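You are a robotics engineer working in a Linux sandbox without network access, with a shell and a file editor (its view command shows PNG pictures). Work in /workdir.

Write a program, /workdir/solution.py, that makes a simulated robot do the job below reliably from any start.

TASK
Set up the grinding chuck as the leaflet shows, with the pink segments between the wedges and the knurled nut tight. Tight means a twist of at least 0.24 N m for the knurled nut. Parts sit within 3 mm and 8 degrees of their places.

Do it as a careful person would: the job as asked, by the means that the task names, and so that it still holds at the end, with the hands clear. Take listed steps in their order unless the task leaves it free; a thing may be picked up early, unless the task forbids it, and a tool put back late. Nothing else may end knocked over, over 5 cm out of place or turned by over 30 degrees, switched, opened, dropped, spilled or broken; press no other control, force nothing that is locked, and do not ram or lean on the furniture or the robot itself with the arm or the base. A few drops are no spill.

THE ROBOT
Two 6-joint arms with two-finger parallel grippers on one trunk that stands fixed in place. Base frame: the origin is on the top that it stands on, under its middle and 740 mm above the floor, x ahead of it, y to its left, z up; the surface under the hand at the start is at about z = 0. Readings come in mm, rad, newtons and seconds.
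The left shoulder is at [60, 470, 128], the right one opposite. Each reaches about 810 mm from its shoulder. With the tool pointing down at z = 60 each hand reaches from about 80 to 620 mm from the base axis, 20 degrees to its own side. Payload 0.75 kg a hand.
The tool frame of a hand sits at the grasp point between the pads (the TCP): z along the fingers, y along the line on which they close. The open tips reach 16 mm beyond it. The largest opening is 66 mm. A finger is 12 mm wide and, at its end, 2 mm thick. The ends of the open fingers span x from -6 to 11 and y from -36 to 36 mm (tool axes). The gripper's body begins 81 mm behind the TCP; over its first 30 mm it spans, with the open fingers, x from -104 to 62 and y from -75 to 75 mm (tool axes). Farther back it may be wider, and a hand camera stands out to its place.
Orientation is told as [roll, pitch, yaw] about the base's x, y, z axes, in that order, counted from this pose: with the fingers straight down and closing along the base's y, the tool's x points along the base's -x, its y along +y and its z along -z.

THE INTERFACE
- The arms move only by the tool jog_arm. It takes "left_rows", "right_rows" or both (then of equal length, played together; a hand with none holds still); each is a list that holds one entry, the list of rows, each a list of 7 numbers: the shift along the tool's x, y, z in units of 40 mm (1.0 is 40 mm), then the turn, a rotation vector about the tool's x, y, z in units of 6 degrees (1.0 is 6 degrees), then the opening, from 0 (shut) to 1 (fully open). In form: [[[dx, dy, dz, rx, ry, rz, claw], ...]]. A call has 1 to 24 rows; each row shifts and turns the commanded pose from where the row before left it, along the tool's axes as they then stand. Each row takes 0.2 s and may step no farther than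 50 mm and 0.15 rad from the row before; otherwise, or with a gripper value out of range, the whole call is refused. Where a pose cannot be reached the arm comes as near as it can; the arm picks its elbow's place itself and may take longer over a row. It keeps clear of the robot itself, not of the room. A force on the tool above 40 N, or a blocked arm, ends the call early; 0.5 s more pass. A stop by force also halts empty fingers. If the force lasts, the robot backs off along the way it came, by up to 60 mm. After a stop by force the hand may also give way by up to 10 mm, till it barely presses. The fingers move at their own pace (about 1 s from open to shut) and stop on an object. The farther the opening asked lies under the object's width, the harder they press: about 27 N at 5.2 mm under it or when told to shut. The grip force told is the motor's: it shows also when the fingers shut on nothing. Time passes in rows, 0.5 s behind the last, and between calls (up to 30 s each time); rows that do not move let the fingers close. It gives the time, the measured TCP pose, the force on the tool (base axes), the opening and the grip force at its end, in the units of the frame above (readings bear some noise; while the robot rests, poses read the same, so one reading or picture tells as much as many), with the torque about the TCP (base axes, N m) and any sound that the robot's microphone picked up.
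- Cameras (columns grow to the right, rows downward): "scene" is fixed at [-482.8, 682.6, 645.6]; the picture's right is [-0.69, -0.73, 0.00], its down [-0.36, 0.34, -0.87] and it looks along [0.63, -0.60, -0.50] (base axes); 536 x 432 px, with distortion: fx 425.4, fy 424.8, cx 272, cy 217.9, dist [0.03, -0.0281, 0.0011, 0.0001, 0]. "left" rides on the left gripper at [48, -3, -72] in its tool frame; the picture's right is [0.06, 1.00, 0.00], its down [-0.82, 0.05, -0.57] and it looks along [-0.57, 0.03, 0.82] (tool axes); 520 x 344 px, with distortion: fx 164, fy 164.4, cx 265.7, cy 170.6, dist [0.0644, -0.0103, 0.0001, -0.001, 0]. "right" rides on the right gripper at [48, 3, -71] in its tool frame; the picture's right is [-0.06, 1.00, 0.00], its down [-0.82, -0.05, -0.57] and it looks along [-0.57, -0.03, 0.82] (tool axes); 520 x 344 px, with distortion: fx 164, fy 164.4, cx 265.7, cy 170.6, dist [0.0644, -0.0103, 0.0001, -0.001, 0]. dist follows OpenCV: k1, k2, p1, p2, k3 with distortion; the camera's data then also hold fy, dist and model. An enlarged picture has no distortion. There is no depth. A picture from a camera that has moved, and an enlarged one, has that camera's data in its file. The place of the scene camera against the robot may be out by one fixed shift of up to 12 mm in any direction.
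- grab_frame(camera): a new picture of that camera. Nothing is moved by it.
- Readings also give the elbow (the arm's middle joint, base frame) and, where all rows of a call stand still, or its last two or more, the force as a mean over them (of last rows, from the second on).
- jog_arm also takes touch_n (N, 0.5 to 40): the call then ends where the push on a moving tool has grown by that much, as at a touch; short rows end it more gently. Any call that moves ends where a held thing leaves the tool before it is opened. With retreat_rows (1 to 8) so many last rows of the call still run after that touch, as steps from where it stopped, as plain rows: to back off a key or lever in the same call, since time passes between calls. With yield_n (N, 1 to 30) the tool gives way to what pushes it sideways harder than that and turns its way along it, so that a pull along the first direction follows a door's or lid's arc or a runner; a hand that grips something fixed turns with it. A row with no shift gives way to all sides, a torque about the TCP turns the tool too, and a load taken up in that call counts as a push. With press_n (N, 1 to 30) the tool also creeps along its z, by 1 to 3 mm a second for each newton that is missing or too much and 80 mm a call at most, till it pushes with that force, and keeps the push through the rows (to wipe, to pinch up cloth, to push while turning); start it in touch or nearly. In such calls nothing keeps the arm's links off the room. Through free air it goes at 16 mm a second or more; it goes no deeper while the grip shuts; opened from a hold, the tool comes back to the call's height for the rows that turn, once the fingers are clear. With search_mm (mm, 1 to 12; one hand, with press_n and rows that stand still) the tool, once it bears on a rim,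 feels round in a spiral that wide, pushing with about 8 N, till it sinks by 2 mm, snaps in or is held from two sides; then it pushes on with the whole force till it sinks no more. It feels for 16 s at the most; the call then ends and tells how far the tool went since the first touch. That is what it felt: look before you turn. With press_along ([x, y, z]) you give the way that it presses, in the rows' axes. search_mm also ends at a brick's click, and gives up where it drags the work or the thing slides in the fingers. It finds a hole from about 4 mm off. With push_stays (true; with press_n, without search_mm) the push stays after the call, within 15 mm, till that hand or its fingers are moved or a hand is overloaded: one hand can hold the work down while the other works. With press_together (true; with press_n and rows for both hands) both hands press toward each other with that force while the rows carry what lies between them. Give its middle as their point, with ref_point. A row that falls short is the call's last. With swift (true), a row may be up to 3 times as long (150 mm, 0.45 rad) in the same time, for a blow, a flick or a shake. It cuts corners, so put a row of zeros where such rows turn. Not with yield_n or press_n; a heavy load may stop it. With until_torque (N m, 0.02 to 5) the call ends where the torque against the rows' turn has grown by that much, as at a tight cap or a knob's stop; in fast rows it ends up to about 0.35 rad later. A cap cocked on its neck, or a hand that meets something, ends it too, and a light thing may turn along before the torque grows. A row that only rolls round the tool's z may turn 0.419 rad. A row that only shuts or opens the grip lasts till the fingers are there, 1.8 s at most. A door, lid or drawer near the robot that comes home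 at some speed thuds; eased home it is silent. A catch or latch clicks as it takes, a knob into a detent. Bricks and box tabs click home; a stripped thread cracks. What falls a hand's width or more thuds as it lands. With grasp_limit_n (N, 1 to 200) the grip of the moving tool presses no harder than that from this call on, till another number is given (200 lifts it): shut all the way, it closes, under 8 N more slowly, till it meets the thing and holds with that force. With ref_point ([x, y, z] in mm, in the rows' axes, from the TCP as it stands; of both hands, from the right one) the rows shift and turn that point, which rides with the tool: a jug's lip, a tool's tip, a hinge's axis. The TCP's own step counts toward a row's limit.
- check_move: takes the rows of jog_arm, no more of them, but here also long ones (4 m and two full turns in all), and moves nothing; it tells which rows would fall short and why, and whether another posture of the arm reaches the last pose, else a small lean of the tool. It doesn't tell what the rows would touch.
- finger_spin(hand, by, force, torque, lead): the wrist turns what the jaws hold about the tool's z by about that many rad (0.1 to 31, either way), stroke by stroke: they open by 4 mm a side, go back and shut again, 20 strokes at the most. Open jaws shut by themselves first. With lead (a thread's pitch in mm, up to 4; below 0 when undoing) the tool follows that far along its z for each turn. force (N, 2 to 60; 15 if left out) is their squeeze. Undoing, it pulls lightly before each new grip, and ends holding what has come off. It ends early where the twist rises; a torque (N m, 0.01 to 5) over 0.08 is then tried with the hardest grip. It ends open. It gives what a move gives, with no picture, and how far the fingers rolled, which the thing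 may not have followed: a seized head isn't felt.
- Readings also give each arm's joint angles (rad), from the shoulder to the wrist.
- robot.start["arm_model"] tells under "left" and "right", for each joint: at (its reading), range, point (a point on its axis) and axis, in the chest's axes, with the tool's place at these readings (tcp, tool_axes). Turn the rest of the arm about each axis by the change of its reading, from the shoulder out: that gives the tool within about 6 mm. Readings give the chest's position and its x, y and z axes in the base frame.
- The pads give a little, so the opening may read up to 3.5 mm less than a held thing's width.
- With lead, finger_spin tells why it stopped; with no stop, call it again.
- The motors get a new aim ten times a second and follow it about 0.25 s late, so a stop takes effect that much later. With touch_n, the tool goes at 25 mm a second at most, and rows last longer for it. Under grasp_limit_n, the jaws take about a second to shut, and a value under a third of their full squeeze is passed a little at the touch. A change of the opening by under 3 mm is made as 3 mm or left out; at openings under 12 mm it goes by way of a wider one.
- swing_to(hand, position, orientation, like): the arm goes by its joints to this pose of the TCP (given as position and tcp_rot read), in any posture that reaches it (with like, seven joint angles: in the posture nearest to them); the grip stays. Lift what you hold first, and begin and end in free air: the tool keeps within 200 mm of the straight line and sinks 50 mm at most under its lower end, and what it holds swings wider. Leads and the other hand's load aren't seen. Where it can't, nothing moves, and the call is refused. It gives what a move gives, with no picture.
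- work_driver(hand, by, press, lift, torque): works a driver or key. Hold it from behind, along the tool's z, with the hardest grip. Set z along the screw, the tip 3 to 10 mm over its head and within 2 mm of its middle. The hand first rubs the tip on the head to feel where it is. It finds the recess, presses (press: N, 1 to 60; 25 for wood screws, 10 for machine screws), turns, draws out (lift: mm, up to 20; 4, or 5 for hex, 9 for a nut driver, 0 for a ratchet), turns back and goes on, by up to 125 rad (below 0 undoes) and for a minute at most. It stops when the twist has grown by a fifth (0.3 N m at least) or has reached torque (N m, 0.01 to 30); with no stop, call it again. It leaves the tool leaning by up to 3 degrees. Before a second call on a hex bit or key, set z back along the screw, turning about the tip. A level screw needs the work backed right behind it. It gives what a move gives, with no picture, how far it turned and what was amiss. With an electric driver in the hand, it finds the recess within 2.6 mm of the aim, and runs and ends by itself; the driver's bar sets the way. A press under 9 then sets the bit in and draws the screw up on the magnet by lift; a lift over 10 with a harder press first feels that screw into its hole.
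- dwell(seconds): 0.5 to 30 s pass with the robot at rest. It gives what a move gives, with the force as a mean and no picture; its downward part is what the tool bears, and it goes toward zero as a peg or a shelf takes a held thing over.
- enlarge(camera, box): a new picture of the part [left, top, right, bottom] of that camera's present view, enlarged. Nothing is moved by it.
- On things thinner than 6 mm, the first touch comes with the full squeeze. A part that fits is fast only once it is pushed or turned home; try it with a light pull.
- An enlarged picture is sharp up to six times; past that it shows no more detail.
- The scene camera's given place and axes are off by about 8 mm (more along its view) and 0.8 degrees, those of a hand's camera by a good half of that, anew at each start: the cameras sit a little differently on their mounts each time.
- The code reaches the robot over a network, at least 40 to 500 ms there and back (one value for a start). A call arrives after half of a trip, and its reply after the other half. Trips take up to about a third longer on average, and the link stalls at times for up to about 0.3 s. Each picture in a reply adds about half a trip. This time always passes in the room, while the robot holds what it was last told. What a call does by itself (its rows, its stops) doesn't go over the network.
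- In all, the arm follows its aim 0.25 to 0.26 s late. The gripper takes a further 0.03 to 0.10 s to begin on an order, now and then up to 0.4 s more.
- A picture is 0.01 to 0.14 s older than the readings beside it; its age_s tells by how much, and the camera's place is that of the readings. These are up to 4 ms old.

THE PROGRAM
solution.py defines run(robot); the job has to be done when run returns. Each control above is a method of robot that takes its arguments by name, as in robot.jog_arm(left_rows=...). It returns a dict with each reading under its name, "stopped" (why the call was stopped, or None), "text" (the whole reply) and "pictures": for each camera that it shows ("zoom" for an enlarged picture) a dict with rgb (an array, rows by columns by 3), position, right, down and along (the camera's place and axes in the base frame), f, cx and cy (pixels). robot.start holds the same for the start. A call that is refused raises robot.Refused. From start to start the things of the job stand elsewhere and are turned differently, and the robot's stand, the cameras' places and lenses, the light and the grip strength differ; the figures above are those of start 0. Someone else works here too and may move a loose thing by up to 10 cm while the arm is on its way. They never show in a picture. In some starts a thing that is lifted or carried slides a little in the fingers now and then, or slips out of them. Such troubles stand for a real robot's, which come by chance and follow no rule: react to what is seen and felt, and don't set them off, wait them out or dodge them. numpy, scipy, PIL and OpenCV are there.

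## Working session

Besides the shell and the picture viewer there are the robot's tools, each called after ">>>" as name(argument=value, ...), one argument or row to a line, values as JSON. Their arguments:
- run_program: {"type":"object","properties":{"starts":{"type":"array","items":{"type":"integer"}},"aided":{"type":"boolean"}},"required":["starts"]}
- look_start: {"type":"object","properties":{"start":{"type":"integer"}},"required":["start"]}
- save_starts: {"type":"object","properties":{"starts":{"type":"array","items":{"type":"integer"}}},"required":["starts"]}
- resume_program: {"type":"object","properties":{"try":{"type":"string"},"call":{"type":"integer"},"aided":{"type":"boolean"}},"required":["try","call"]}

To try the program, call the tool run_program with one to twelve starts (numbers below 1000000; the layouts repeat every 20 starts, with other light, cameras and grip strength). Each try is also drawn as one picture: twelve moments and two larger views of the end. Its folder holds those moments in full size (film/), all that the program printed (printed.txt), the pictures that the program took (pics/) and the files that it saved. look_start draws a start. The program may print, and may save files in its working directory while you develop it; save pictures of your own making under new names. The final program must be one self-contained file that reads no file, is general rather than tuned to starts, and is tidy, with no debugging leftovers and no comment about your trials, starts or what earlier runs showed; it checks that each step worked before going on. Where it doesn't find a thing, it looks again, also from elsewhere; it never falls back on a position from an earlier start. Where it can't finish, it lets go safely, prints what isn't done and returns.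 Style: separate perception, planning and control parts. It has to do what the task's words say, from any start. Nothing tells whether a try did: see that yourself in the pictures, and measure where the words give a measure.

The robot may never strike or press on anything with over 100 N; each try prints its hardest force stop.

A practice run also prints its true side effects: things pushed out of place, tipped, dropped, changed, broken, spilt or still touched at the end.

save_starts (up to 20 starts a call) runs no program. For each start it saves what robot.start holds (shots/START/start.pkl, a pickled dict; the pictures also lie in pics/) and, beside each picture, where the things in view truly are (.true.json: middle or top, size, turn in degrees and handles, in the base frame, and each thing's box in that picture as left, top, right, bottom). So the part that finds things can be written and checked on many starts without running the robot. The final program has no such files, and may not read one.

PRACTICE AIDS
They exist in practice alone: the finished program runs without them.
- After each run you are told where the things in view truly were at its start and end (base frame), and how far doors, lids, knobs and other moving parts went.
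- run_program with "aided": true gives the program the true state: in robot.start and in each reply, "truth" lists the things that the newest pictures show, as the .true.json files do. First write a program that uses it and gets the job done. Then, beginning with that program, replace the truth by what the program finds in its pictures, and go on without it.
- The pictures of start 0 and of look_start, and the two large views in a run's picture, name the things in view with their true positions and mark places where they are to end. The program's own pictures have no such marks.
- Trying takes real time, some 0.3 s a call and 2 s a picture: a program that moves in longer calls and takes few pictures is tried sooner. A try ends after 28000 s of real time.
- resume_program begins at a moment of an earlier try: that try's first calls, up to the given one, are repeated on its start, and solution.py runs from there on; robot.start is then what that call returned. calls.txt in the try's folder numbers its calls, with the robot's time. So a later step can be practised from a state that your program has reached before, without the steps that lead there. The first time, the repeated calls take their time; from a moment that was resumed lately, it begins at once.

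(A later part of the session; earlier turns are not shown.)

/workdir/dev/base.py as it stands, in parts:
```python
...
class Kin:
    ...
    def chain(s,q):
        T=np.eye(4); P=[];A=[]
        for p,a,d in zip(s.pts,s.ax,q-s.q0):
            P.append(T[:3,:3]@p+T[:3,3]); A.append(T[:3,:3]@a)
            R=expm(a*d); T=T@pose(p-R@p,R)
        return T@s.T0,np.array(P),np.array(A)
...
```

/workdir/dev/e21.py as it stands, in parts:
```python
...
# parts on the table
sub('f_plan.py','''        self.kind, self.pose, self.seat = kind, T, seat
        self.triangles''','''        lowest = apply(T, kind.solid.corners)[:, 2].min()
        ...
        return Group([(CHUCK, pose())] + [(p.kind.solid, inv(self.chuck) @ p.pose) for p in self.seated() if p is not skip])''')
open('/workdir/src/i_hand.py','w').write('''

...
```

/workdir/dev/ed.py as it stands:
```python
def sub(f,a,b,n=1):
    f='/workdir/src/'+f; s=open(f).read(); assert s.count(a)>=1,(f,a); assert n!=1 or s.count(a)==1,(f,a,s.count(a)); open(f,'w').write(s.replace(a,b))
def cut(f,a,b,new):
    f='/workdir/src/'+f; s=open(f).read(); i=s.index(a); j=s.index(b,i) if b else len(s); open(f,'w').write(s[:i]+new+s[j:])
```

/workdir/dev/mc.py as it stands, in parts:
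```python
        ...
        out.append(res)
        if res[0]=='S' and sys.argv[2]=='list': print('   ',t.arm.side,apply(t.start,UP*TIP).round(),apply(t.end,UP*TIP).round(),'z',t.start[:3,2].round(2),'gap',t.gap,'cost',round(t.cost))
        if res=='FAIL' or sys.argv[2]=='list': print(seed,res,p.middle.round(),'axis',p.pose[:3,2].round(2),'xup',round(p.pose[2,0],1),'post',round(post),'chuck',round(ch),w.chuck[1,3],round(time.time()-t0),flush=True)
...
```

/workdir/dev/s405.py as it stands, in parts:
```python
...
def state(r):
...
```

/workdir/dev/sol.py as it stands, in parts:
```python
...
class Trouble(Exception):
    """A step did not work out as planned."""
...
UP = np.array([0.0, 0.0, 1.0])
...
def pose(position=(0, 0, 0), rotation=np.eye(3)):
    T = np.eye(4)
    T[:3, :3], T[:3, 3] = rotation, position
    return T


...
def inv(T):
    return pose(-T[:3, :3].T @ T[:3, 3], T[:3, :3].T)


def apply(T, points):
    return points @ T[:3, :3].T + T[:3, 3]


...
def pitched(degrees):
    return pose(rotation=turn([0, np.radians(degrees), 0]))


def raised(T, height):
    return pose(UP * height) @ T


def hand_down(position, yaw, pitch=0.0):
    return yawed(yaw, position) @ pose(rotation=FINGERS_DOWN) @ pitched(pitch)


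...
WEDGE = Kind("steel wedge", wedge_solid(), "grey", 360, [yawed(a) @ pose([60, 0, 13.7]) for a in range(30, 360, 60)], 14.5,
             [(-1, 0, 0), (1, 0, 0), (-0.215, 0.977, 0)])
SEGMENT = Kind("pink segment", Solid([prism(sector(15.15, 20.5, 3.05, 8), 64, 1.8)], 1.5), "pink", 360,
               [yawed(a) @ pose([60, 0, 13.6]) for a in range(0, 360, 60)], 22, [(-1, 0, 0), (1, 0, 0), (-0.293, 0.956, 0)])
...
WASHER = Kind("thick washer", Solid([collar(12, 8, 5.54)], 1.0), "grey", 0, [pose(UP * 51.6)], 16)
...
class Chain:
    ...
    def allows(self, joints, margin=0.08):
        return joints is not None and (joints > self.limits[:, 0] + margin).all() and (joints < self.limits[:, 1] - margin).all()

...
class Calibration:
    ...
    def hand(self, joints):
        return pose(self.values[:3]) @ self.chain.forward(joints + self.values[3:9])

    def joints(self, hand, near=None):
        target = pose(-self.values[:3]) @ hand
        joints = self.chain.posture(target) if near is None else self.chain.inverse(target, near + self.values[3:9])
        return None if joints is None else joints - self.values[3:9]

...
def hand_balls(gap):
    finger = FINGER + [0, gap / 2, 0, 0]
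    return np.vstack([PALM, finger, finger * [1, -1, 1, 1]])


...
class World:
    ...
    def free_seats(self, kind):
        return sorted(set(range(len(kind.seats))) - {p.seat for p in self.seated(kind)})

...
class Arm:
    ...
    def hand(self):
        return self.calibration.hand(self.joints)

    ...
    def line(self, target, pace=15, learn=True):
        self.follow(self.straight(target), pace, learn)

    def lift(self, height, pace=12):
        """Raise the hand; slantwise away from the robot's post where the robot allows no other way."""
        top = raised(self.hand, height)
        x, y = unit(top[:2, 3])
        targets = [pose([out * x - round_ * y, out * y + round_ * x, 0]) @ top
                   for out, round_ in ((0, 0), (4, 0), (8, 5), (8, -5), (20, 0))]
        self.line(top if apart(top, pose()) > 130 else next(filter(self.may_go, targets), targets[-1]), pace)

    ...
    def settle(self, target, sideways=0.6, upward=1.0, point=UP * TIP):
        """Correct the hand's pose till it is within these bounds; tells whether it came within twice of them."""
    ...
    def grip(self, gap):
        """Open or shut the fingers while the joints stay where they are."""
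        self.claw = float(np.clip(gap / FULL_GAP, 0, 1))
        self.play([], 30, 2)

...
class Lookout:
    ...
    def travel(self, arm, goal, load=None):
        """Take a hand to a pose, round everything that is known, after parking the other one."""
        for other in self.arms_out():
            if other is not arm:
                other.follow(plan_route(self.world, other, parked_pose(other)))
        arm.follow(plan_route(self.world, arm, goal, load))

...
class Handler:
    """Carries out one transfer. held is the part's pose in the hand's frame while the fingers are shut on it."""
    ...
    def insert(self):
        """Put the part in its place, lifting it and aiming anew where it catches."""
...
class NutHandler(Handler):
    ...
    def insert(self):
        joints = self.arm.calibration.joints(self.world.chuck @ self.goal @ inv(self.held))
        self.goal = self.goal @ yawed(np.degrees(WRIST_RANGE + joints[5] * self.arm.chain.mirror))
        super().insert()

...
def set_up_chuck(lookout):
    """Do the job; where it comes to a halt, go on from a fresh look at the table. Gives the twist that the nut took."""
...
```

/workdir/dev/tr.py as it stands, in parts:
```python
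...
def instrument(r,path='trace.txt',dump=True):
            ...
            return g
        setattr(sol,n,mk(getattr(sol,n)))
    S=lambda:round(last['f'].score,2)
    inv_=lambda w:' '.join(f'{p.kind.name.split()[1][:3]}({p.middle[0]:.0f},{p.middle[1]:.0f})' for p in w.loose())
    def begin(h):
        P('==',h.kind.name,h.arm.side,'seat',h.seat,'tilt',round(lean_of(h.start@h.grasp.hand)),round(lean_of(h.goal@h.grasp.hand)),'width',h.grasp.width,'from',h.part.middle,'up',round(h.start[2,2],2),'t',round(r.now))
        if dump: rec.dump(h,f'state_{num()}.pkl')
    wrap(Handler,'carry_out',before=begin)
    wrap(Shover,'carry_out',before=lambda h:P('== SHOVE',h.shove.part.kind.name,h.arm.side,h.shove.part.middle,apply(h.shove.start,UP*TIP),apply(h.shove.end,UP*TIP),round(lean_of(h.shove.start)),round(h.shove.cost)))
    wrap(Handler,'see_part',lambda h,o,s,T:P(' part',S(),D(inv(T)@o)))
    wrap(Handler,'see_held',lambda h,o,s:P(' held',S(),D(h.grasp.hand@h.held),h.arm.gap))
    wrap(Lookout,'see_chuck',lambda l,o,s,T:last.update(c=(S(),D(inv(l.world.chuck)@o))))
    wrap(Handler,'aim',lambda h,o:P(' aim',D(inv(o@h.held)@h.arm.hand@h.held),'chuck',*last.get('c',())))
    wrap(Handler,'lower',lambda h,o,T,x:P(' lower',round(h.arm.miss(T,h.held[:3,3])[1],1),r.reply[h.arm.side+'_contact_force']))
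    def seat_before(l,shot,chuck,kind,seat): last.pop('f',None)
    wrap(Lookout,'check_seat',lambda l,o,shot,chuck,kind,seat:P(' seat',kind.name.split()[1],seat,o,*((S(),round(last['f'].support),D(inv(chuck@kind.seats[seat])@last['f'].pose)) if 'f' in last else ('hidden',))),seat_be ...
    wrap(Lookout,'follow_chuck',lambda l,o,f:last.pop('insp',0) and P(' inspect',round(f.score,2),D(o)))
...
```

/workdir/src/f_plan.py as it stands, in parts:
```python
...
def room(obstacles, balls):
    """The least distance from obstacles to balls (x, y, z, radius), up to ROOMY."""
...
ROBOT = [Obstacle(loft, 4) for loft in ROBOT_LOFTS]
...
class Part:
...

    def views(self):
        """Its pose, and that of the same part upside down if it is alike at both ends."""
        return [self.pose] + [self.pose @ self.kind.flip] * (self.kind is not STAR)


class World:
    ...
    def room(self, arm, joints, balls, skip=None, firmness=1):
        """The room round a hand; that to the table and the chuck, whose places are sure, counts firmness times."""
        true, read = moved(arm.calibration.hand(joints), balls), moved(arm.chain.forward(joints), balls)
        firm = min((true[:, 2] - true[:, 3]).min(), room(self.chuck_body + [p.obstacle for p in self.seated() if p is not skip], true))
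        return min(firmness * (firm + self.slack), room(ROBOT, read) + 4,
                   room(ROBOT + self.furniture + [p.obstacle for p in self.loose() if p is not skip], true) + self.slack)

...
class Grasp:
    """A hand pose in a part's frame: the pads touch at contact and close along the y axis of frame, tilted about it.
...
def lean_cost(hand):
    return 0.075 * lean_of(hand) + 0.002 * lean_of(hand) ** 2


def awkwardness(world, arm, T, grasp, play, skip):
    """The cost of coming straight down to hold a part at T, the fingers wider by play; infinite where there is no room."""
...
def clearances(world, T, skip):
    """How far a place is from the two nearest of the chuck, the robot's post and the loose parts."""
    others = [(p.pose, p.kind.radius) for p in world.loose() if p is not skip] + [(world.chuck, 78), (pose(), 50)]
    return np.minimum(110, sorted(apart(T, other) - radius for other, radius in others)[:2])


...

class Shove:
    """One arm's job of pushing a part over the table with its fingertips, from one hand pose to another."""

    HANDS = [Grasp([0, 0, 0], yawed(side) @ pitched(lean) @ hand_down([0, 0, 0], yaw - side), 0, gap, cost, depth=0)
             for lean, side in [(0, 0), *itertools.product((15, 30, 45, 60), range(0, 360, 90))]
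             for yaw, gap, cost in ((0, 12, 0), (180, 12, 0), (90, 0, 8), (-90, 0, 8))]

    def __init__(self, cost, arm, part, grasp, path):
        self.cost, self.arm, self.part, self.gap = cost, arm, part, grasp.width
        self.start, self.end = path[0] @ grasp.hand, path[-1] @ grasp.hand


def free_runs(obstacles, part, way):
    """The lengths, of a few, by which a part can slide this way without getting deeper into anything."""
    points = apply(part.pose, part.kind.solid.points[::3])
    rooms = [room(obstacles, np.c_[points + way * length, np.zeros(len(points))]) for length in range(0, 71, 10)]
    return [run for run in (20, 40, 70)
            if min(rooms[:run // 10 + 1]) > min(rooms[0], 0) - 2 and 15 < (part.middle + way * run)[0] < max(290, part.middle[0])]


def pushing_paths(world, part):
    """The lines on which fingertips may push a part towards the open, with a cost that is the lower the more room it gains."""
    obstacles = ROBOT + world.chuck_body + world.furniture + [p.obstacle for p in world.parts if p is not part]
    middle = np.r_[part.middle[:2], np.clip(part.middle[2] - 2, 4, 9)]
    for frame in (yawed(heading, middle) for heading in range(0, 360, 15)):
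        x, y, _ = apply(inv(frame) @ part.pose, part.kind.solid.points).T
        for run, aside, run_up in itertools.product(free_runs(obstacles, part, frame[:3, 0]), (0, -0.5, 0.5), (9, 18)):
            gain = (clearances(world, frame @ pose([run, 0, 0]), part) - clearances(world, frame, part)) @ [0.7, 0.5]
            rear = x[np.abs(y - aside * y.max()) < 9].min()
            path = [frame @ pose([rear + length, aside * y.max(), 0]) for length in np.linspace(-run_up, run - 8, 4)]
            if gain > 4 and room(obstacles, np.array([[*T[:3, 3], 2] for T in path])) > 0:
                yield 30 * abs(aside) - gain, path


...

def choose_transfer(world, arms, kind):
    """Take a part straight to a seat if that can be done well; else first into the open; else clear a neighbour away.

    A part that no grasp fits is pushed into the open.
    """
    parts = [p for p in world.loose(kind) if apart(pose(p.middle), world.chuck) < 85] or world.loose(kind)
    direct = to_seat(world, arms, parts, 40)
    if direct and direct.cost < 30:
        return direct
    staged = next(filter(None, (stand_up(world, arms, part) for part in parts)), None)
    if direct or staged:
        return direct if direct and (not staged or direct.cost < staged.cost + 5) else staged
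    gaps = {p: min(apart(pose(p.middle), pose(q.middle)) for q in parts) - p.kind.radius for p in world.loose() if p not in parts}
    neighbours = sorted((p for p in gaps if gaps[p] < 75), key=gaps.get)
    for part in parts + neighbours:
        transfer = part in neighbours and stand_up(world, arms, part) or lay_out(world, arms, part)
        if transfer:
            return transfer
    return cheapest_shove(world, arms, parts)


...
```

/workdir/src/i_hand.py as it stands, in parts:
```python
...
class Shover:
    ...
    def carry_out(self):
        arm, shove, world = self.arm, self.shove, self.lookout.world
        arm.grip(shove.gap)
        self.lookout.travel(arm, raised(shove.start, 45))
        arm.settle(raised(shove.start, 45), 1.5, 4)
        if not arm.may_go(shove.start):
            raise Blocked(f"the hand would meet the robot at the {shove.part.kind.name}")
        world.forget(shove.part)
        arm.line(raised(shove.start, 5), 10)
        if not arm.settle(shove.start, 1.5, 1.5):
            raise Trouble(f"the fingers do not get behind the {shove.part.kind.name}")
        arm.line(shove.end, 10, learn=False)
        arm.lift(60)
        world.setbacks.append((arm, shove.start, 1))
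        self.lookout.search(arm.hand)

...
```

```bash
cd /workdir/dev; python3 - <<'E'
from ed import *
sub('f_plan.py','''    def views(self):
''','''    def top_over(self, T):
        """A pose moved up or down onto the part's top; None where that is steep or too near its edge."""
        normals, offsets = self.obstacle.normals, self.obstacle.offsets
        upward = normals[2] > 0.01
        T = raised(T, (-(T[:3, 3] @ normals + offsets)[upward] / normals[2, upward]).min())
        return T if ((T[:3, 3] - 4 * UP) @ normals + offsets).max() < -3 else None

    def views(self):
''')
cut('f_plan.py','class Shove:','def free_runs','''class Shove:
    """One arm's job of sliding a part over the table with its fingertips, from one hand pose to another.

    They push it from behind, or, aimed deeper than its top by press, they drag it.
    """

    HANDS = [Grasp([0, 0, 0], yawed(side) @ pitched(lean) @ hand_down([0, 0, 0], yaw - side), 0, gap, cost, depth=0)
             for lean, side in [(0, 0), *itertools.product((15, 30, 45), range(0, 360, 90))]
             for yaw, gap, cost in ((0, 12, 0), (180, 12, 0), (90, 0, 8), (-90, 0, 8))]

    def __init__(self, cost, arm, part, grasp, path, press):
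        self.cost, self.arm, self.part, self.gap, self.press = cost, arm, part, grasp.width, press
        self.start, self.end = path[0] @ grasp.hand, path[-1] @ grasp.hand


''')
cut('f_plan.py','def pushing_paths','def choose_transfer','''def sliding_paths(world, part):
    """The fingertips' ways to slide a part towards the open, as (cost, path, press); the more room it gains, the less they cost."""
    obstacles = ROBOT + world.chuck_body + world.furniture + [p.obstacle for p in world.parts if p is not part]
    middle = np.r_[part.middle[:2], np.clip(part.middle[2] - 2, 4, 9)]
    for frame in (yawed(heading, middle) for heading in range(0, 360, 15)):
        x, y, _ = apply(inv(frame) @ part.pose, part.kind.solid.points).T
        for run, aside in itertools.product(free_runs(obstacles, part, frame[:3, 0]), np.array([0, -0.4, 0.4]) * y.max()):
            gain = (clearances(world, frame @ pose([run, 0, 0]), part) - clearances(world, frame, part)) @ [0.7, 0.5]
            rear = x[np.abs(y - aside) < 9].min()
            pushes = [(frame @ pose([rear - run_up, aside, 0]), run + run_up - 8, 0) for run_up in (9, 18)]
            drags = [(part.top_over(frame @ pose([ahead, aside, 0])), run + 8, 12) for ahead in (0, 0.5 * x.max())]
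            for start, length, press in pushes + drags:
                if gain > 4 and start is not None:
                    path = [start @ pose([step, 0, 0]) for step in np.linspace(0, length, 4)]
                    if room(obstacles, np.array([[*T[:3, 3], 2] for T in path])) > 0:
                        yield abs(aside) + press - gain, path, press


def cheapest_shove(world, arms, parts):
    """The best way to slide any of these parts that lies on the table; None if there is none."""
    options = [(cost + grasp.cost + 4 * lean_cost(grasp.hand), cost + grasp.cost, part, grasp, path, press)
               for part in parts if apply(part.pose, part.kind.solid.corners)[:, 2].min() < 3
               for cost, path, press in sliding_paths(world, part) for grasp in Shove.HANDS]
    best = None
    for (bound, cost, part, grasp, path, press), arm in itertools.product(sorted(options, key=lambda option: option[0]), arms):
        if best and bound > best.cost - 20:
            break
        for T in path:
            cost += awkwardness(world, arm, T, grasp, 0, None if T is path[0] and not press else part) if cost < np.inf else 0
        if cost < (best.cost if best else np.inf):
            best = Shove(cost, arm, part, grasp, path, press)
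    return best


''')
sub('f_plan.py','''    A part that no grasp fits is pushed into the open.''','''    A part that no grasp fits is slid into the open.''')
sub('i_hand.py','''        if not arm.settle(shove.start, 1.5, 1.5):
            raise Trouble(f"the fingers do not get behind the {shove.part.kind.name}")
        arm.line(shove.end, 10, learn=False)
        arm.lift(60)
        world.setbacks.append((arm, shove.start, 1))
''','''        if not arm.settle(raised(shove.start, 3 if shove.press else 0), 1.5, 1.5):
            raise Trouble(f"the fingers do not get to the {shove.part.kind.name}")
        for T in (shove.start, shove.end):
            arm.line(raised(T, -shove.press), 8, learn=False)
        arm.lift(60)
        world.setbacks.append((arm, shove.start, 3))
''')
E
sed -i "s/'gap',t.gap,'cost'/'gap',t.gap,'press',t.press,'cost'/" mc.py; sed -i "s/round(h.shove.cost)))/'press',h.shove.press,round(h.shove.cost)))/" tr.py
python3 build.py;  (OMP_NUM_THREADS=1 timeout 560 python3 mc.py se list 26 52 > /tmp/mc_b.txt 2>&1;OMP_NUM_THREADS=1 timeout 280 python3 mc.py we list 0 51 >> /tmp/mc_b.txt 2>&1  ) & sleep 2; OMP_NUM_THREADS=1 timeout 280 python3 mc.py se list 0 1 42;  OMP_NUM_THREADS=1 timeout 280 python3 mc.py we list 79; wait; cat /tmp/mc_b.txt
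```

```text
    left [49. 60. 21.] [ 49. 138.  21.] z [-0.   -0.26 -0.97] gap 12 press 12 cost -28
0 S0 [49. 45. 11.] axis [-0.59  0.81  0.  ] xup 1.0 post -1 chuck 10 0.0 13
    right [ 69. -63.  20.] [  69. -141.   20.] z [ 0.  0. -1.] gap 12 press 12 cost -37
1 S0 [ 69. -48.  11.] axis [-0.6  0.8  0. ] xup 1.0 post 1 chuck 7 0.0 13
    right [ -3. -87.  18.] [  36. -155.   18.] z [-0.13  0.22 -0.97] gap 12 press 12 cost -12
42 S0 [-13. -69.  11.] axis [ 0.98 -0.21  0.  ] xup 1.0 post 3 chuck 77 0.0 10
{'S0': 3}
    right [76. 14. 21.] [96. 89. 21.] z [-0.25  0.07 -0.97] gap 12 press 12 cost -5
79 S0 [73.  2. 10.] axis [0.8 0.6 0. ] xup -1.0 post 10 chuck 10 -50.0 27
{'S0': 1}
    left [70. 67. 38.] [ 50. 143.  38.] z [ 0.  0. -1.] gap 12 press 12 cost -23
26 S0 [57. 67. 18.] axis [-0.95 -0.32 -0.  ] xup 0.3 post 8 chuck 20 0.0 15
    right [ 51. -56.  34.] [  30. -131.   34.] z [ 0.07  0.25 -0.97] gap 12 press 12 cost -18
52 S0 [ 62. -63.  18.] axis [ 0.89  0.45 -0.  ] xup 0.3 post 22 chuck 10 0.0 16
{'S0': 2}
    right [ 73. -20.  20.] [ 53. -95.  20.] z [-0.25  0.07 -0.97] gap 12 press 12 cost -14
0 S0 [ 72. -23.  11.] axis [0.6 0.8 0. ] xup 1.0 post 12 chuck 1 0.0 14
    right [ 71. -28.  20.] [  71. -106.   20.] z [-0.26  0.   -0.97] gap 12 press 12 cost -11
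51 S0 [ 64. -31.  11.] axis [ 0.61 -0.79  0.  ] xup 1.0 post 9 chuck 10 0.0 14
{'S0': 2}
```

```bash
cd /workdir/dev; (OMP_NUM_THREADS=1 timeout 1500 python3 mc.py se 55 160 > /tmp/mc_se.txt 2>&1;OMP_NUM_THREADS=1 timeout 1500 python3 mc.py we 80 160 > /tmp/mc_we.txt 2>&1; OMP_NUM_THREADS=1 timeout 1000 python3 mc.py wa 0 50 > /tmp/mc_wa.txt 2>&1; OMP_NUM_THREADS=1 timeout 1000 python3 mc.py nu 0 50 > /tmp/mc_nu.txt 2>&1 ) > /dev/null 2>&1 &
cd /workdir; cat > solution.py <<'E'
import sys; sys.path.insert(0,'/workdir/dev')
import tr, rec, sol, s405
from sol import *
def run(robot):
    def job(r):
        L=s405.state(r); print(sol.set_up_chuck(L))
    tr.run(robot,job,limit=500)
E
```

```text
(no output)
```

>>> resume_program(
  try="049_start20405",
  call=652,
  aided=true,
)

```text
start 20405: the program ran to its end; ended at 1714 s after 337 calls; force stops 0; side effects: none; picture: runs/053_start20405/film.png
truly, at the start (base frame, mm): steel wedge middle [39.0, -145.0, 11.0], turned -11.0 degrees; grinding segment middle [-3.0, 112.0, 32.0], turned 26.0 degrees; steel wedge middle [61.0, -210.0, 11.0], turned 19.0 degrees; grinding segment middle [167.0, 268.0, 32.0], turned 11.0 degrees; steel wedge middle [-23.0, -192.0, 11.0], turned -2.0 degrees; grinding segment middle [-3.0, 227.0, 32.0], turned -20.0 degrees; steel wedge middle [154.0, -112.0, 11.0], turned -15.0 degrees; grinding segment middle [81.0, 122.0, 32.0], turned -46.0 degrees; steel wedge middle [122.0, -222.0, 11.0], turned -14.0 degrees; grinding segment middle [76.0, 237.0, 32.0], turned -84.0 degrees; grinding segment middle [17.0, 292.0, 32.0], turned -157.0 degrees; star clamp middle [295.0, 320.0, 8.0], turned 116.0 degrees; thick washer middle [11.0, -253.0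, 4.0], turned 117.0 degrees; knurled nut middle [213.0, -241.0, 8.0], turned -71.0 degrees; leaflet middle [378.0, -114.0, 133.0], turned -87.0 degrees
truly, at the end (base frame, mm): steel wedge middle [165.0, 60.0, 25.0], turned 90.0 degrees; grinding segment middle [195.0, -51.0, 46.0], turned -60.0 degrees; steel wedge middle [217.0, 30.0, 25.0], turned 30.0 degrees; grinding segment middle [196.0, 52.0, 46.0], turned 60.0 degrees; steel wedge middle [165.0, -60.0, 25.0], turned -90.0 degrees; grinding segment middle [136.0, 52.0, 46.0], turned 120.0 degrees; steel wedge middle [113.0, -30.0, 25.0], turned -150.0 degrees; grinding segment middle [224.0, 0.0, 46.0], turned 0.0 degrees; steel wedge middle [113.0, 30.0, 25.0], turned 150.0 degrees; grinding segment middle [135.0, -51.0, 46.0], turned -120.0 degrees; steel wedge middle [217.0, -30.0, 25.0], turned -30.0 degrees; grinding segment middle [105.0, 0.0, 46.0], turned 179.0 degrees; star clamp middle [165.0, 0.0, 44.0], turned 30.0 degrees; thick washer middle [165.0, 1.0, 56.0], turned 114.0 degrees; knurled nut middle [165.0, 0.0, 67.0], turned 19.0 degrees; chuck body middle [165.0, 0.0, 34.0], turned -90.0 degrees
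0.37166666666666665
```

```bash
cd /workdir; grep -v '^[0-9]*  \(part\|held\|aim\|seat segment\|regrip\)' runs/053_start20405/trace.txt | cut -c1-180; cat /tmp/mc_se.txt /tmp/mc_we.txt /tmp/mc_wa.txt /tmp/mc_nu.txt
```

```text
2  search ['pink segment']
5  take_in - + seg(51,45)
5  examine segment [50.9 44.8 10.8] lean 90 low 0.0 flat True
14   -> segment [51.1 44.4 10.7] lean 90 low 0.0 flat True 0.7 TRUTH [49.0, 45.0, 10.0] 90
14 == SHOVE pink segment left [51.1 44.4 10.7] [51.1 59.3 20.6] [ 51.1 137.3  20.6] 15 press 12 -29
22  search ['pink segment']
31  take_in - + seg(51,52)
31  examine segment [50.7 52.1 10.6] lean 90 low 0.0 flat True
40   -> segment [50.2 52.  10.6] lean 90 low 0.0 flat True 0.79 TRUTH [49.0, 52.0, 10.0] 90
40 == SHOVE pink segment left [50.2 52.  10.6] [44.7 72.8 19.3] [ 24.5 148.1  19.3] 15 press 12 -25
50  search ['pink segment']
54  take_in - + seg(43,90)
54  examine segment [42.7 89.9 10.6] lean 90 low 0.0 flat True
62   -> segment [42.  89.5 10.6] lean 90 low 0.0 flat True 0.85 TRUTH [41.0, 90.0, 10.0] 90
62 == pink segment left seat None tilt 35 55 width 41 from [42.  89.5 10.6] up -0.0 t 1326
82  lower -1.4 [1.4, -2.1, 5.1]
85 == pink segment left seat 5 tilt 0 0 width 20.5 from [100. 180.  32.] up 1.0 t 1362
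117  lower -0.0 [2.9, -11.3, 12.0]
126  inspect 0.56 [166.4   0.4  -0.6  -0.2   0.4  -0.1]
126 == star clamp left seat 0 tilt 0 0 width 30 from [294.9 321.    8.2] up 1.0 t 1413
155  unsettled [ 1.1 -1.4  0.2]
170  lower 1.0 [2.5, -10.6, 13.1]
177  seat clamp 0 True 0.68 402 [ 0.2  0.6  1.4 -0.6 -0.   0.3]
177 == thick washer right seat 0 tilt 0 0 width 24 from [  14.5 -253.5    4.1] up 1.0 t 1479
207  lower 0.1 [2.5, 8.8, 14.0]
214  seat washer 0 True 0.71 213 [-0.3  0.2  0.8  1.   0.1 -0.3]
214 == knurled nut right seat 0 tilt 0 0 width 32 from [ 215.  -240.2    7.6] up 1.0 t 1534
235  lower 1.0 [1.7, 6.3, 14.7]
246  seat nut 0 True 0.8 313 [-0.4  0.   7.8 -0.3 -0.4 -0.3]
246 == run_down t 1578
332  tighten 0.372 -1.99 0.8 33.1
337  inspect 0.44 [166.8   0.5   0.2  -0.    0.2  -0.1]
337 end t 1714 cpu 55
0 FAIL [ 72. -23.  11.] axis [0.6 0.8 0. ] xup 1.0 post 12 chuck 1 0.0 51
51 FAIL [ 64. -31.  11.] axis [ 0.61 -0.79  0.  ] xup 1.0 post 9 chuck 10 0.0 40
79 FAIL [73.  2. 10.] axis [0.8 0.6 0. ] xup -1.0 post 10 chuck 10 -50.0 87cat: /tmp/mc_wa.txt: No such file or directory
cat: /tmp/mc_nu.txt: No such file or directory
```

```bash
cd /workdir; cat >> dev/tr.py <<'E'

def funnel(most=3):
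    """Practice only: lets go of carried parts between the post and the chuck."""
    def extra(r,P):
        rng=np.random.default_rng(int(r.start['pictures']['left']['rgb'].sum())); old=Handler.carry; n={}
        def carry(h,height):
            w=h.world; late=len(w.free_seats(h.kind))<=3
            if h.seat is not None and h.kind in(WEDGE,SEGMENT,WASHER) and late and n.get(h.kind,0)<{WEDGE:1,SEGMENT:2,WASHER:1}[h.kind] and rng.random()<0.7:
                arm=h.arm; here=arm.hand@h.held; low=apply(here,h.kind.solid.corners)[:,2].min()
                for _ in range(12):
                    at=np.array([rng.uniform(55,85),arm.sign*rng.uniform(15,75)]); z=rng.uniform(40,90)
                    goal=pose([*(at-here[:2,3]),z-low])@arm.hand; load=apply(h.held,h.kind.solid.points[::4])
                    q=arm.calibration.joints(goal)
                    if not arm.chain.allows(q) or w.room(arm,q,np.vstack([hand_balls(arm.gap),np.c_[load,load[:,0]*0]]))<3: continue
                    try: h.lookout.travel(arm,goal,load)
                    except Blocked: continue
                    n[h.kind]=n.get(h.kind,0)+1
                    P('DROP',h.kind.name,at,round(z)); arm.grip(arm.gap+8); arm.grip(0)
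                    raise Trouble('dropped on purpose')
            return old(h,height)
        Handler.carry=carry
    return extra
E
cat > solution.py <<'E'
import sys; sys.path.insert(0,'/workdir/dev')
import tr
def run(robot): tr.run(robot,extra=tr.funnel(),limit=1900)
E
rm -rf runs/049*/pics runs/05*/pics
```

```text
(no output)
```

>>> run_program(
  starts=[400,401,402,404,409,412],
  aided=true,
)

```text
start 400: the program ran to its end; ended at 1360 s after 947 calls; force stops 0; side effects: none; picture: runs/054_start400/film.png
truly, at the start (base frame, mm): steel wedge middle [3.0, -108.0, 11.0], turned 8.0 degrees; grinding segment middle [169.0, 212.0, 32.0], turned -5.0 degrees; steel wedge middle [0.0, -244.0, 11.0], turned 33.0 degrees; grinding segment middle [171.0, 145.0, 32.0], turned 30.0 degrees; steel wedge middle [62.0, -207.0, 11.0], turned 2.0 degrees; grinding segment middle [14.0, 334.0, 32.0], turned -24.0 degrees; steel wedge middle [138.0, -119.0, 11.0], turned -20.0 degrees; grinding segment middle [75.0, 155.0, 32.0], turned 63.0 degrees; steel wedge middle [12.0, -163.0, 11.0], turned 6.0 degrees; grinding segment middle [6.0, 172.0, 32.0], turned -8.0 degrees; steel wedge middle [52.0, -283.0, 11.0], turned -43.0 degrees; grinding segment middle [75.0, 259.0, 32.0], turned 155.0 degrees; star clamp middle [279.0, 314.0, 8.0], turned -19.0 degrees; thick washer middle [210.0, -120.0, 4.0], turned 77.0 degrees; knurled nut middle [201.0, -247.0, 8.0], turned -118.0 degrees; leaflet middle [375.0, -31.0, 133.0], turned -92.0 degrees
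truly, at the end (base frame, mm): steel wedge middle [217.0, -30.0, 25.0], turned -30.0 degrees; grinding segment middle [224.0, 0.0, 46.0], turned 1.0 degrees; steel wedge middle [216.0, 30.0, 25.0], turned 30.0 degrees; grinding segment middle [135.0, 51.0, 46.0], turned 120.0 degrees; steel wedge middle [165.0, -60.0, 25.0], turned -90.0 degrees; grinding segment middle [195.0, -51.0, 46.0], turned -60.0 degrees; steel wedge middle [165.0, 60.0, 25.0], turned 90.0 degrees; grinding segment middle [195.0, 52.0, 46.0], turned 60.0 degrees; steel wedge middle [113.0, 30.0, 25.0], turned 150.0 degrees; grinding segment middle [135.0, -51.0, 46.0], turned -120.0 degrees; steel wedge middle [113.0, -30.0, 25.0], turned -150.0 degrees; grinding segment middle [105.0, -1.0, 46.0], turned 180.0 degrees; star clamp middle [164.0, 0.0, 44.0], turned -90.0 degrees; thick washer middle [165.0, 1.0, 56.0], turned 74.0 degrees; knurled nut middle [165.0, 0.0, 67.0], turned 0.0 degrees; leaflet middle [375.0, -31.0, 133.0], turned -92.0 degrees
Trying again: dropped on purpose.
Trying again: dropped on purpose.
Trying again: dropped on purpose.

start 401: the program ran to its end; ended at 2678 s after 1531 calls; force stops 0; side effects: none; picture: runs/054_start401/film.png
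truly, at the start (base frame, mm): grinding segment middle [160.0, 134.0, 32.0], turned 19.0 degrees; steel wedge middle [187.0, -215.0, 11.0], turned -12.0 degrees; grinding segment middle [45.0, 116.0, 32.0], turned 2.0 degrees; steel wedge middle [45.0, -332.0, 11.0], turned 36.0 degrees; grinding segment middle [33.0, 320.0, 32.0], turned -68.0 degrees; steel wedge middle [192.0, -164.0, 11.0], turned 142.0 degrees; grinding segment middle [105.0, 179.0, 32.0], turned -23.0 degrees; steel wedge middle [196.0, -271.0, 11.0], turned 13.0 degrees; grinding segment middle [43.0, 262.0, 32.0], turned 115.0 degrees; steel wedge middle [204.0, -338.0, 11.0], turned 19.0 degrees; grinding segment middle [110.0, 344.0, 32.0], turned -117.0 degrees; star clamp middle [247.0, 347.0, 8.0], turned -14.0 degrees; thick washer middle [256.0, -141.0, 4.0], turned 59.0 degrees; knurled nut middle [292.0, -280.0, 8.0], turned -110.0 degrees; leaflet middle [392.0, 1.0, 133.0], turned -91.0 degrees; chuck body middle [165.0, 0.0, 34.0], turned -90.0 degrees
truly, at the end (base frame, mm): steel wedge middle [165.0, -61.0, 25.0], turned -90.0 degrees; grinding segment middle [196.0, 51.0, 46.0], turned 60.0 degrees; steel wedge middle [166.0, 59.0, 25.0], turned 89.0 degrees; grinding segment middle [136.0, 50.0, 46.0], turned 118.0 degrees; steel wedge middle [217.0, -31.0, 25.0], turned -30.0 degrees; grinding segment middle [195.0, -54.0, 46.0], turned -60.0 degrees; steel wedge middle [114.0, 29.0, 25.0], turned 150.0 degrees; grinding segment middle [224.0, 0.0, 46.0], turned 0.0 degrees; steel wedge middle [217.0, 29.0, 25.0], turned 30.0 degrees; grinding segment middle [106.0, -1.0, 46.0], turned 179.0 degrees; steel wedge middle [114.0, -31.0, 25.0], turned -150.0 degrees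; grinding segment middle [136.0, -53.0, 46.0], turned -120.0 degrees; star clamp middle [165.0, 0.0, 44.0], turned -89.0 degrees; knurled nut middle [165.0, -1.0, 67.0], turned -96.0 degrees; punch case middle [25.0, -695.0, 9.0], turned -2.0 degrees; chuck body middle [165.0, -1.0, 34.0], turned -90.0 degrees
Trying again: dropped on purpose.
Trying again: dropped on purpose.
Trying again: dropped on purpose.
Trying again: dropped on purpose.
Trying again: the knurled nut does not go into its place.
Trying again: the knurled nut does not go into its place.

start 402: the program ran to its end; ended at 1197 s after 822 calls; force stops 0; side effects: none; picture: runs/054_start402/film.png
truly, at the start (base frame, mm): steel wedge middle [31.0, -162.0, 11.0], turned -7.0 degrees; grinding segment middle [27.0, 138.0, 32.0], turned 28.0 degrees; steel wedge middle [82.0, -206.0, 11.0], turned -16.0 degrees; grinding segment middle [23.0, 206.0, 32.0], turned -9.0 degrees; steel wedge middle [86.0, -261.0, 11.0], turned 3.0 degrees; grinding segment middle [48.0, 339.0, 32.0], turned -15.0 degrees; steel wedge middle [203.0, -129.0, 11.0], turned -22.0 degrees; grinding segment middle [215.0, 147.0, 32.0], turned -35.0 degrees; grinding segment middle [161.0, 191.0, 32.0], turned -20.0 degrees; steel wedge middle [112.0, -318.0, 11.0], turned -27.0 degrees; grinding segment middle [139.0, 259.0, 32.0], turned -82.0 degrees; star clamp middle [257.0, 308.0, 8.0], turned 161.0 degrees; thick washer middle [139.0, -129.0, 4.0], turned -36.0 degrees; knurled nut middle [213.0, -241.0, 8.0], turned -69.0 degrees; leaflet middle [376.0, -49.0, 133.0], turned -87.0 degrees; punch case middle [25.0, -695.0, 9.0], turned -2.0 degrees
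truly, at the end (base frame, mm): steel wedge middle [113.0, 30.0, 25.0], turned 150.0 degrees; grinding segment middle [195.0, -52.0, 46.0], turned -60.0 degrees; steel wedge middle [216.0, 30.0, 25.0], turned 30.0 degrees; grinding segment middle [135.0, 52.0, 46.0], turned 120.0 degrees; steel wedge middle [165.0, -60.0, 25.0], turned -90.0 degrees; grinding segment middle [225.0, 0.0, 46.0], turned 0.0 degrees; steel wedge middle [113.0, -30.0, 25.0], turned -150.0 degrees; grinding segment middle [136.0, -52.0, 46.0], turned -119.0 degrees; steel wedge middle [217.0, -30.0, 25.0], turned -30.0 degrees; grinding segment middle [195.0, 52.0, 46.0], turned 61.0 degrees; steel wedge middle [165.0, 60.0, 25.0], turned 90.0 degrees; grinding segment middle [105.0, -1.0, 46.0], turned 180.0 degrees; star clamp middle [165.0, -1.0, 44.0], turned 90.0 degrees; knurled nut middle [165.0, 0.0, 67.0], turned 40.0 degrees; leaflet middle [376.0, -49.0, 133.0], turned -87.0 degrees; punch case middle [25.0, -695.0, 9.0], turned -2.0 degrees
Trying again: dropped on purpose.
Trying again: dropped on purpose.

start 404: the program ran to its end; ended at 1790 s after 1100 calls; force stops 2, the hardest at 46 N; side effects: none; picture: runs/054_start404/film.png
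truly, at the start (base frame, mm): steel wedge middle [165.0, -215.0, 11.0], turned 0.0 degrees; grinding segment middle [41.0, 147.0, 32.0], turned 115.0 degrees; steel wedge middle [63.0, -181.0, 11.0], turned -2.0 degrees; grinding segment middle [11.0, 257.0, 32.0], turned -3.0 degrees; steel wedge middle [-1.0, -192.0, 11.0], turned 35.0 degrees; grinding segment middle [67.0, 331.0, 10.0], turned 135.0 degrees; steel wedge middle [226.0, -190.0, 11.0], turned -21.0 degrees; grinding segment middle [164.0, 218.0, 32.0], turned -26.0 degrees; steel wedge middle [124.0, -231.0, 11.0], turned -20.0 degrees; grinding segment middle [77.0, 242.0, 32.0], turned -35.0 degrees; steel wedge middle [31.0, -291.0, 11.0], turned -129.0 degrees; grinding segment middle [138.0, 305.0, 32.0], turned -9.0 degrees; star clamp middle [245.0, 376.0, 8.0], turned -103.0 degrees; thick washer middle [133.0, 143.0, 4.0], turned 27.0 degrees; knurled nut middle [226.0, -276.0, 8.0], turned -2.0 degrees
truly, at the end (base frame, mm): steel wedge middle [217.0, 29.0, 25.0], turned 30.0 degrees; grinding segment middle [105.0, -2.0, 46.0], turned 180.0 degrees; steel wedge middle [165.0, -61.0, 25.0], turned -90.0 degrees; grinding segment middle [135.0, -53.0, 46.0], turned -120.0 degrees; steel wedge middle [165.0, 59.0, 25.0], turned 91.0 degrees; grinding segment middle [225.0, -1.0, 46.0], turned 0.0 degrees; steel wedge middle [217.0, -31.0, 25.0], turned -29.0 degrees; grinding segment middle [195.0, 50.0, 46.0], turned 59.0 degrees; steel wedge middle [113.0, 29.0, 25.0], turned 149.0 degrees; grinding segment middle [196.0, -53.0, 46.0], turned -59.0 degrees; steel wedge middle [113.0, -31.0, 25.0], turned -151.0 degrees; grinding segment middle [135.0, 49.0, 46.0], turned 120.0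 degrees; star clamp middle [165.0, -1.0, 44.0], turned -150.0 degrees; knurled nut middle [165.0, -1.0, 67.0], turned 19.0 degrees; leaflet middle [363.0, -74.0, 133.0], turned -90.0 degrees; chuck body middle [165.0, -1.0, 34.0], turned -90.0 degrees
Trying again: the steel wedge is not where it was.
Trying again: dropped on purpose.
Trying again: dropped on purpose.
Trying again: dropped on purpose.
Trying again: the left arm stopped in row 10 (left hand): the held thing left the tool.
Trying again: dropped on purpose.
Trying again: the thick washer does not go into its place.

start 409: the program ran to its end; ended at 2736 s after 1270 calls; force stops 0; side effects: none; picture: runs/054_start409/film.png
truly, at the start (base frame, mm): steel wedge middle [60.0, -152.0, 11.0], turned 92.0 degrees; grinding segment middle [4.0, 124.0, 32.0], turned 27.0 degrees; steel wedge middle [22.0, -202.0, 11.0], turned 6.0 degrees; grinding segment middle [18.0, 222.0, 32.0], turned 8.0 degrees; steel wedge middle [174.0, -337.0, 11.0], turned -3.0 degrees; grinding segment middle [21.0, 325.0, 32.0], turned -1.0 degrees; steel wedge middle [138.0, -156.0, 11.0], turned -48.0 degrees; grinding segment middle [61.0, 124.0, 32.0], turned -37.0 degrees; steel wedge middle [115.0, -208.0, 11.0], turned 14.0 degrees; grinding segment middle [174.0, 120.0, 32.0], turned -3.0 degrees; steel wedge middle [178.0, -242.0, 11.0], turned -43.0 degrees; grinding segment middle [148.0, 332.0, 32.0], turned -24.0 degrees; star clamp middle [274.0, 323.0, 8.0], turned -31.0 degrees; thick washer middle [-12.0, -88.0, 4.0], turned -165.0 degrees; knurled nut middle [217.0, -132.0, 8.0], turned -125.0 degrees; leaflet middle [372.0, -10.0, 133.0], turned -92.0 degrees
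truly, at the end (base frame, mm): steel wedge middle [113.0, 28.0, 25.0], turned 150.0 degrees; grinding segment middle [106.0, -2.0, 46.0], turned 178.0 degrees; steel wedge middle [113.0, -31.0, 25.0], turned -152.0 degrees; grinding segment middle [136.0, 50.0, 46.0], turned 124.0 degrees; steel wedge middle [217.0, 29.0, 25.0], turned 30.0 degrees; grinding segment middle [195.0, -53.0, 46.0], turned -60.0 degrees; steel wedge middle [217.0, -31.0, 25.0], turned -30.0 degrees; grinding segment middle [135.0, -53.0, 46.0], turned -120.0 degrees; steel wedge middle [164.0, -61.0, 25.0], turned -90.0 degrees; grinding segment middle [194.0, 49.0, 46.0], turned 60.0 degrees; steel wedge middle [165.0, 58.0, 25.0], turned 90.0 degrees; grinding segment middle [224.0, -2.0, 46.0], turned 0.0 degrees; star clamp middle [164.0, -2.0, 44.0], turned -91.0 degrees; knurled nut middle [165.0, -1.0, 67.0], turned -37.0 degrees; leaflet middle [372.0, -10.0, 133.0], turned -92.0 degrees; chuck body middle [165.0, -1.0, 34.0], turned -90.0 degrees
Trying again: dropped on purpose.
Trying again: dropped on purpose.
Trying again: dropped on purpose.
Trying again: there is less room round the pink segment than it seemed.
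Trying again: dropped on purpose.

start 412: the program ran to its end; ended at 2931 s after 1630 calls; force stops 0; side effects: none; picture: runs/054_start412/film.png
truly, at the start (base frame, mm): steel wedge middle [175.0, -148.0, 11.0], turned -44.0 degrees; grinding segment middle [8.0, 149.0, 32.0], turned -4.0 degrees; steel wedge middle [33.0, -190.0, 11.0], turned 21.0 degrees; grinding segment middle [25.0, 244.0, 32.0], turned 4.0 degrees; steel wedge middle [55.0, -321.0, 11.0], turned -17.0 degrees; grinding segment middle [9.0, 333.0, 32.0], turned 10.0 degrees; steel wedge middle [168.0, -205.0, 11.0], turned 21.0 degrees; grinding segment middle [167.0, 145.0, 32.0], turned -6.0 degrees; steel wedge middle [234.0, -263.0, 11.0], turned -8.0 degrees; grinding segment middle [81.0, 200.0, 32.0], turned 42.0 degrees; steel wedge middle [228.0, -316.0, 11.0], turned 8.0 degrees; grinding segment middle [170.0, 230.0, 32.0], turned 104.0 degrees; star clamp middle [245.0, 367.0, 8.0], turned 128.0 degrees; knurled nut middle [218.0, -211.0, 8.0], turned 170.0 degrees; leaflet middle [373.0, -105.0, 133.0], turned -87.0 degrees; chuck body middle [165.0, 0.0, 34.0], turned -90.0 degrees
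truly, at the end (base frame, mm): steel wedge middle [220.0, 27.0, 25.0], turned 32.0 degrees; grinding segment middle [137.0, 45.0, 46.0], turned 122.0 degrees; steel wedge middle [167.0, 55.0, 25.0], turned 94.0 degrees; grinding segment middle [198.0, 48.0, 46.0], turned 62.0 degrees; steel wedge middle [172.0, -65.0, 25.0], turned -88.0 degrees; grinding segment middle [229.0, -4.0, 46.0], turned 2.0 degrees; steel wedge middle [119.0, -37.0, 25.0], turned -147.0 degrees; grinding segment middle [142.0, -58.0, 46.0], turned -117.0 degrees; steel wedge middle [222.0, -33.0, 25.0], turned -27.0 degrees; grinding segment middle [201.0, -55.0, 46.0], turned -57.0 degrees; steel wedge middle [116.0, 23.0, 25.0], turned 153.0 degrees; grinding segment middle [111.0, -8.0, 46.0], turned -177.0 degrees; star clamp middle [169.0, -4.0, 44.0], turned 92.0 degrees; knurled nut middle [169.0, -5.0, 67.0], turned -90.0 degrees; leaflet middle [373.0, -105.0, 133.0], turned -87.0 degrees; chuck body middle [169.0, -5.0, 34.0], turned -88.0 degrees
Trying again: the steel wedge is not where it was.
Trying again: dropped on purpose.
Trying again: dropped on purpose.
Trying again: the fingers did not shut on the pink segment.
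Trying again: dropped on purpose.
Trying again: the chuck is not where it was.
Trying again: dropped on purpose.
```

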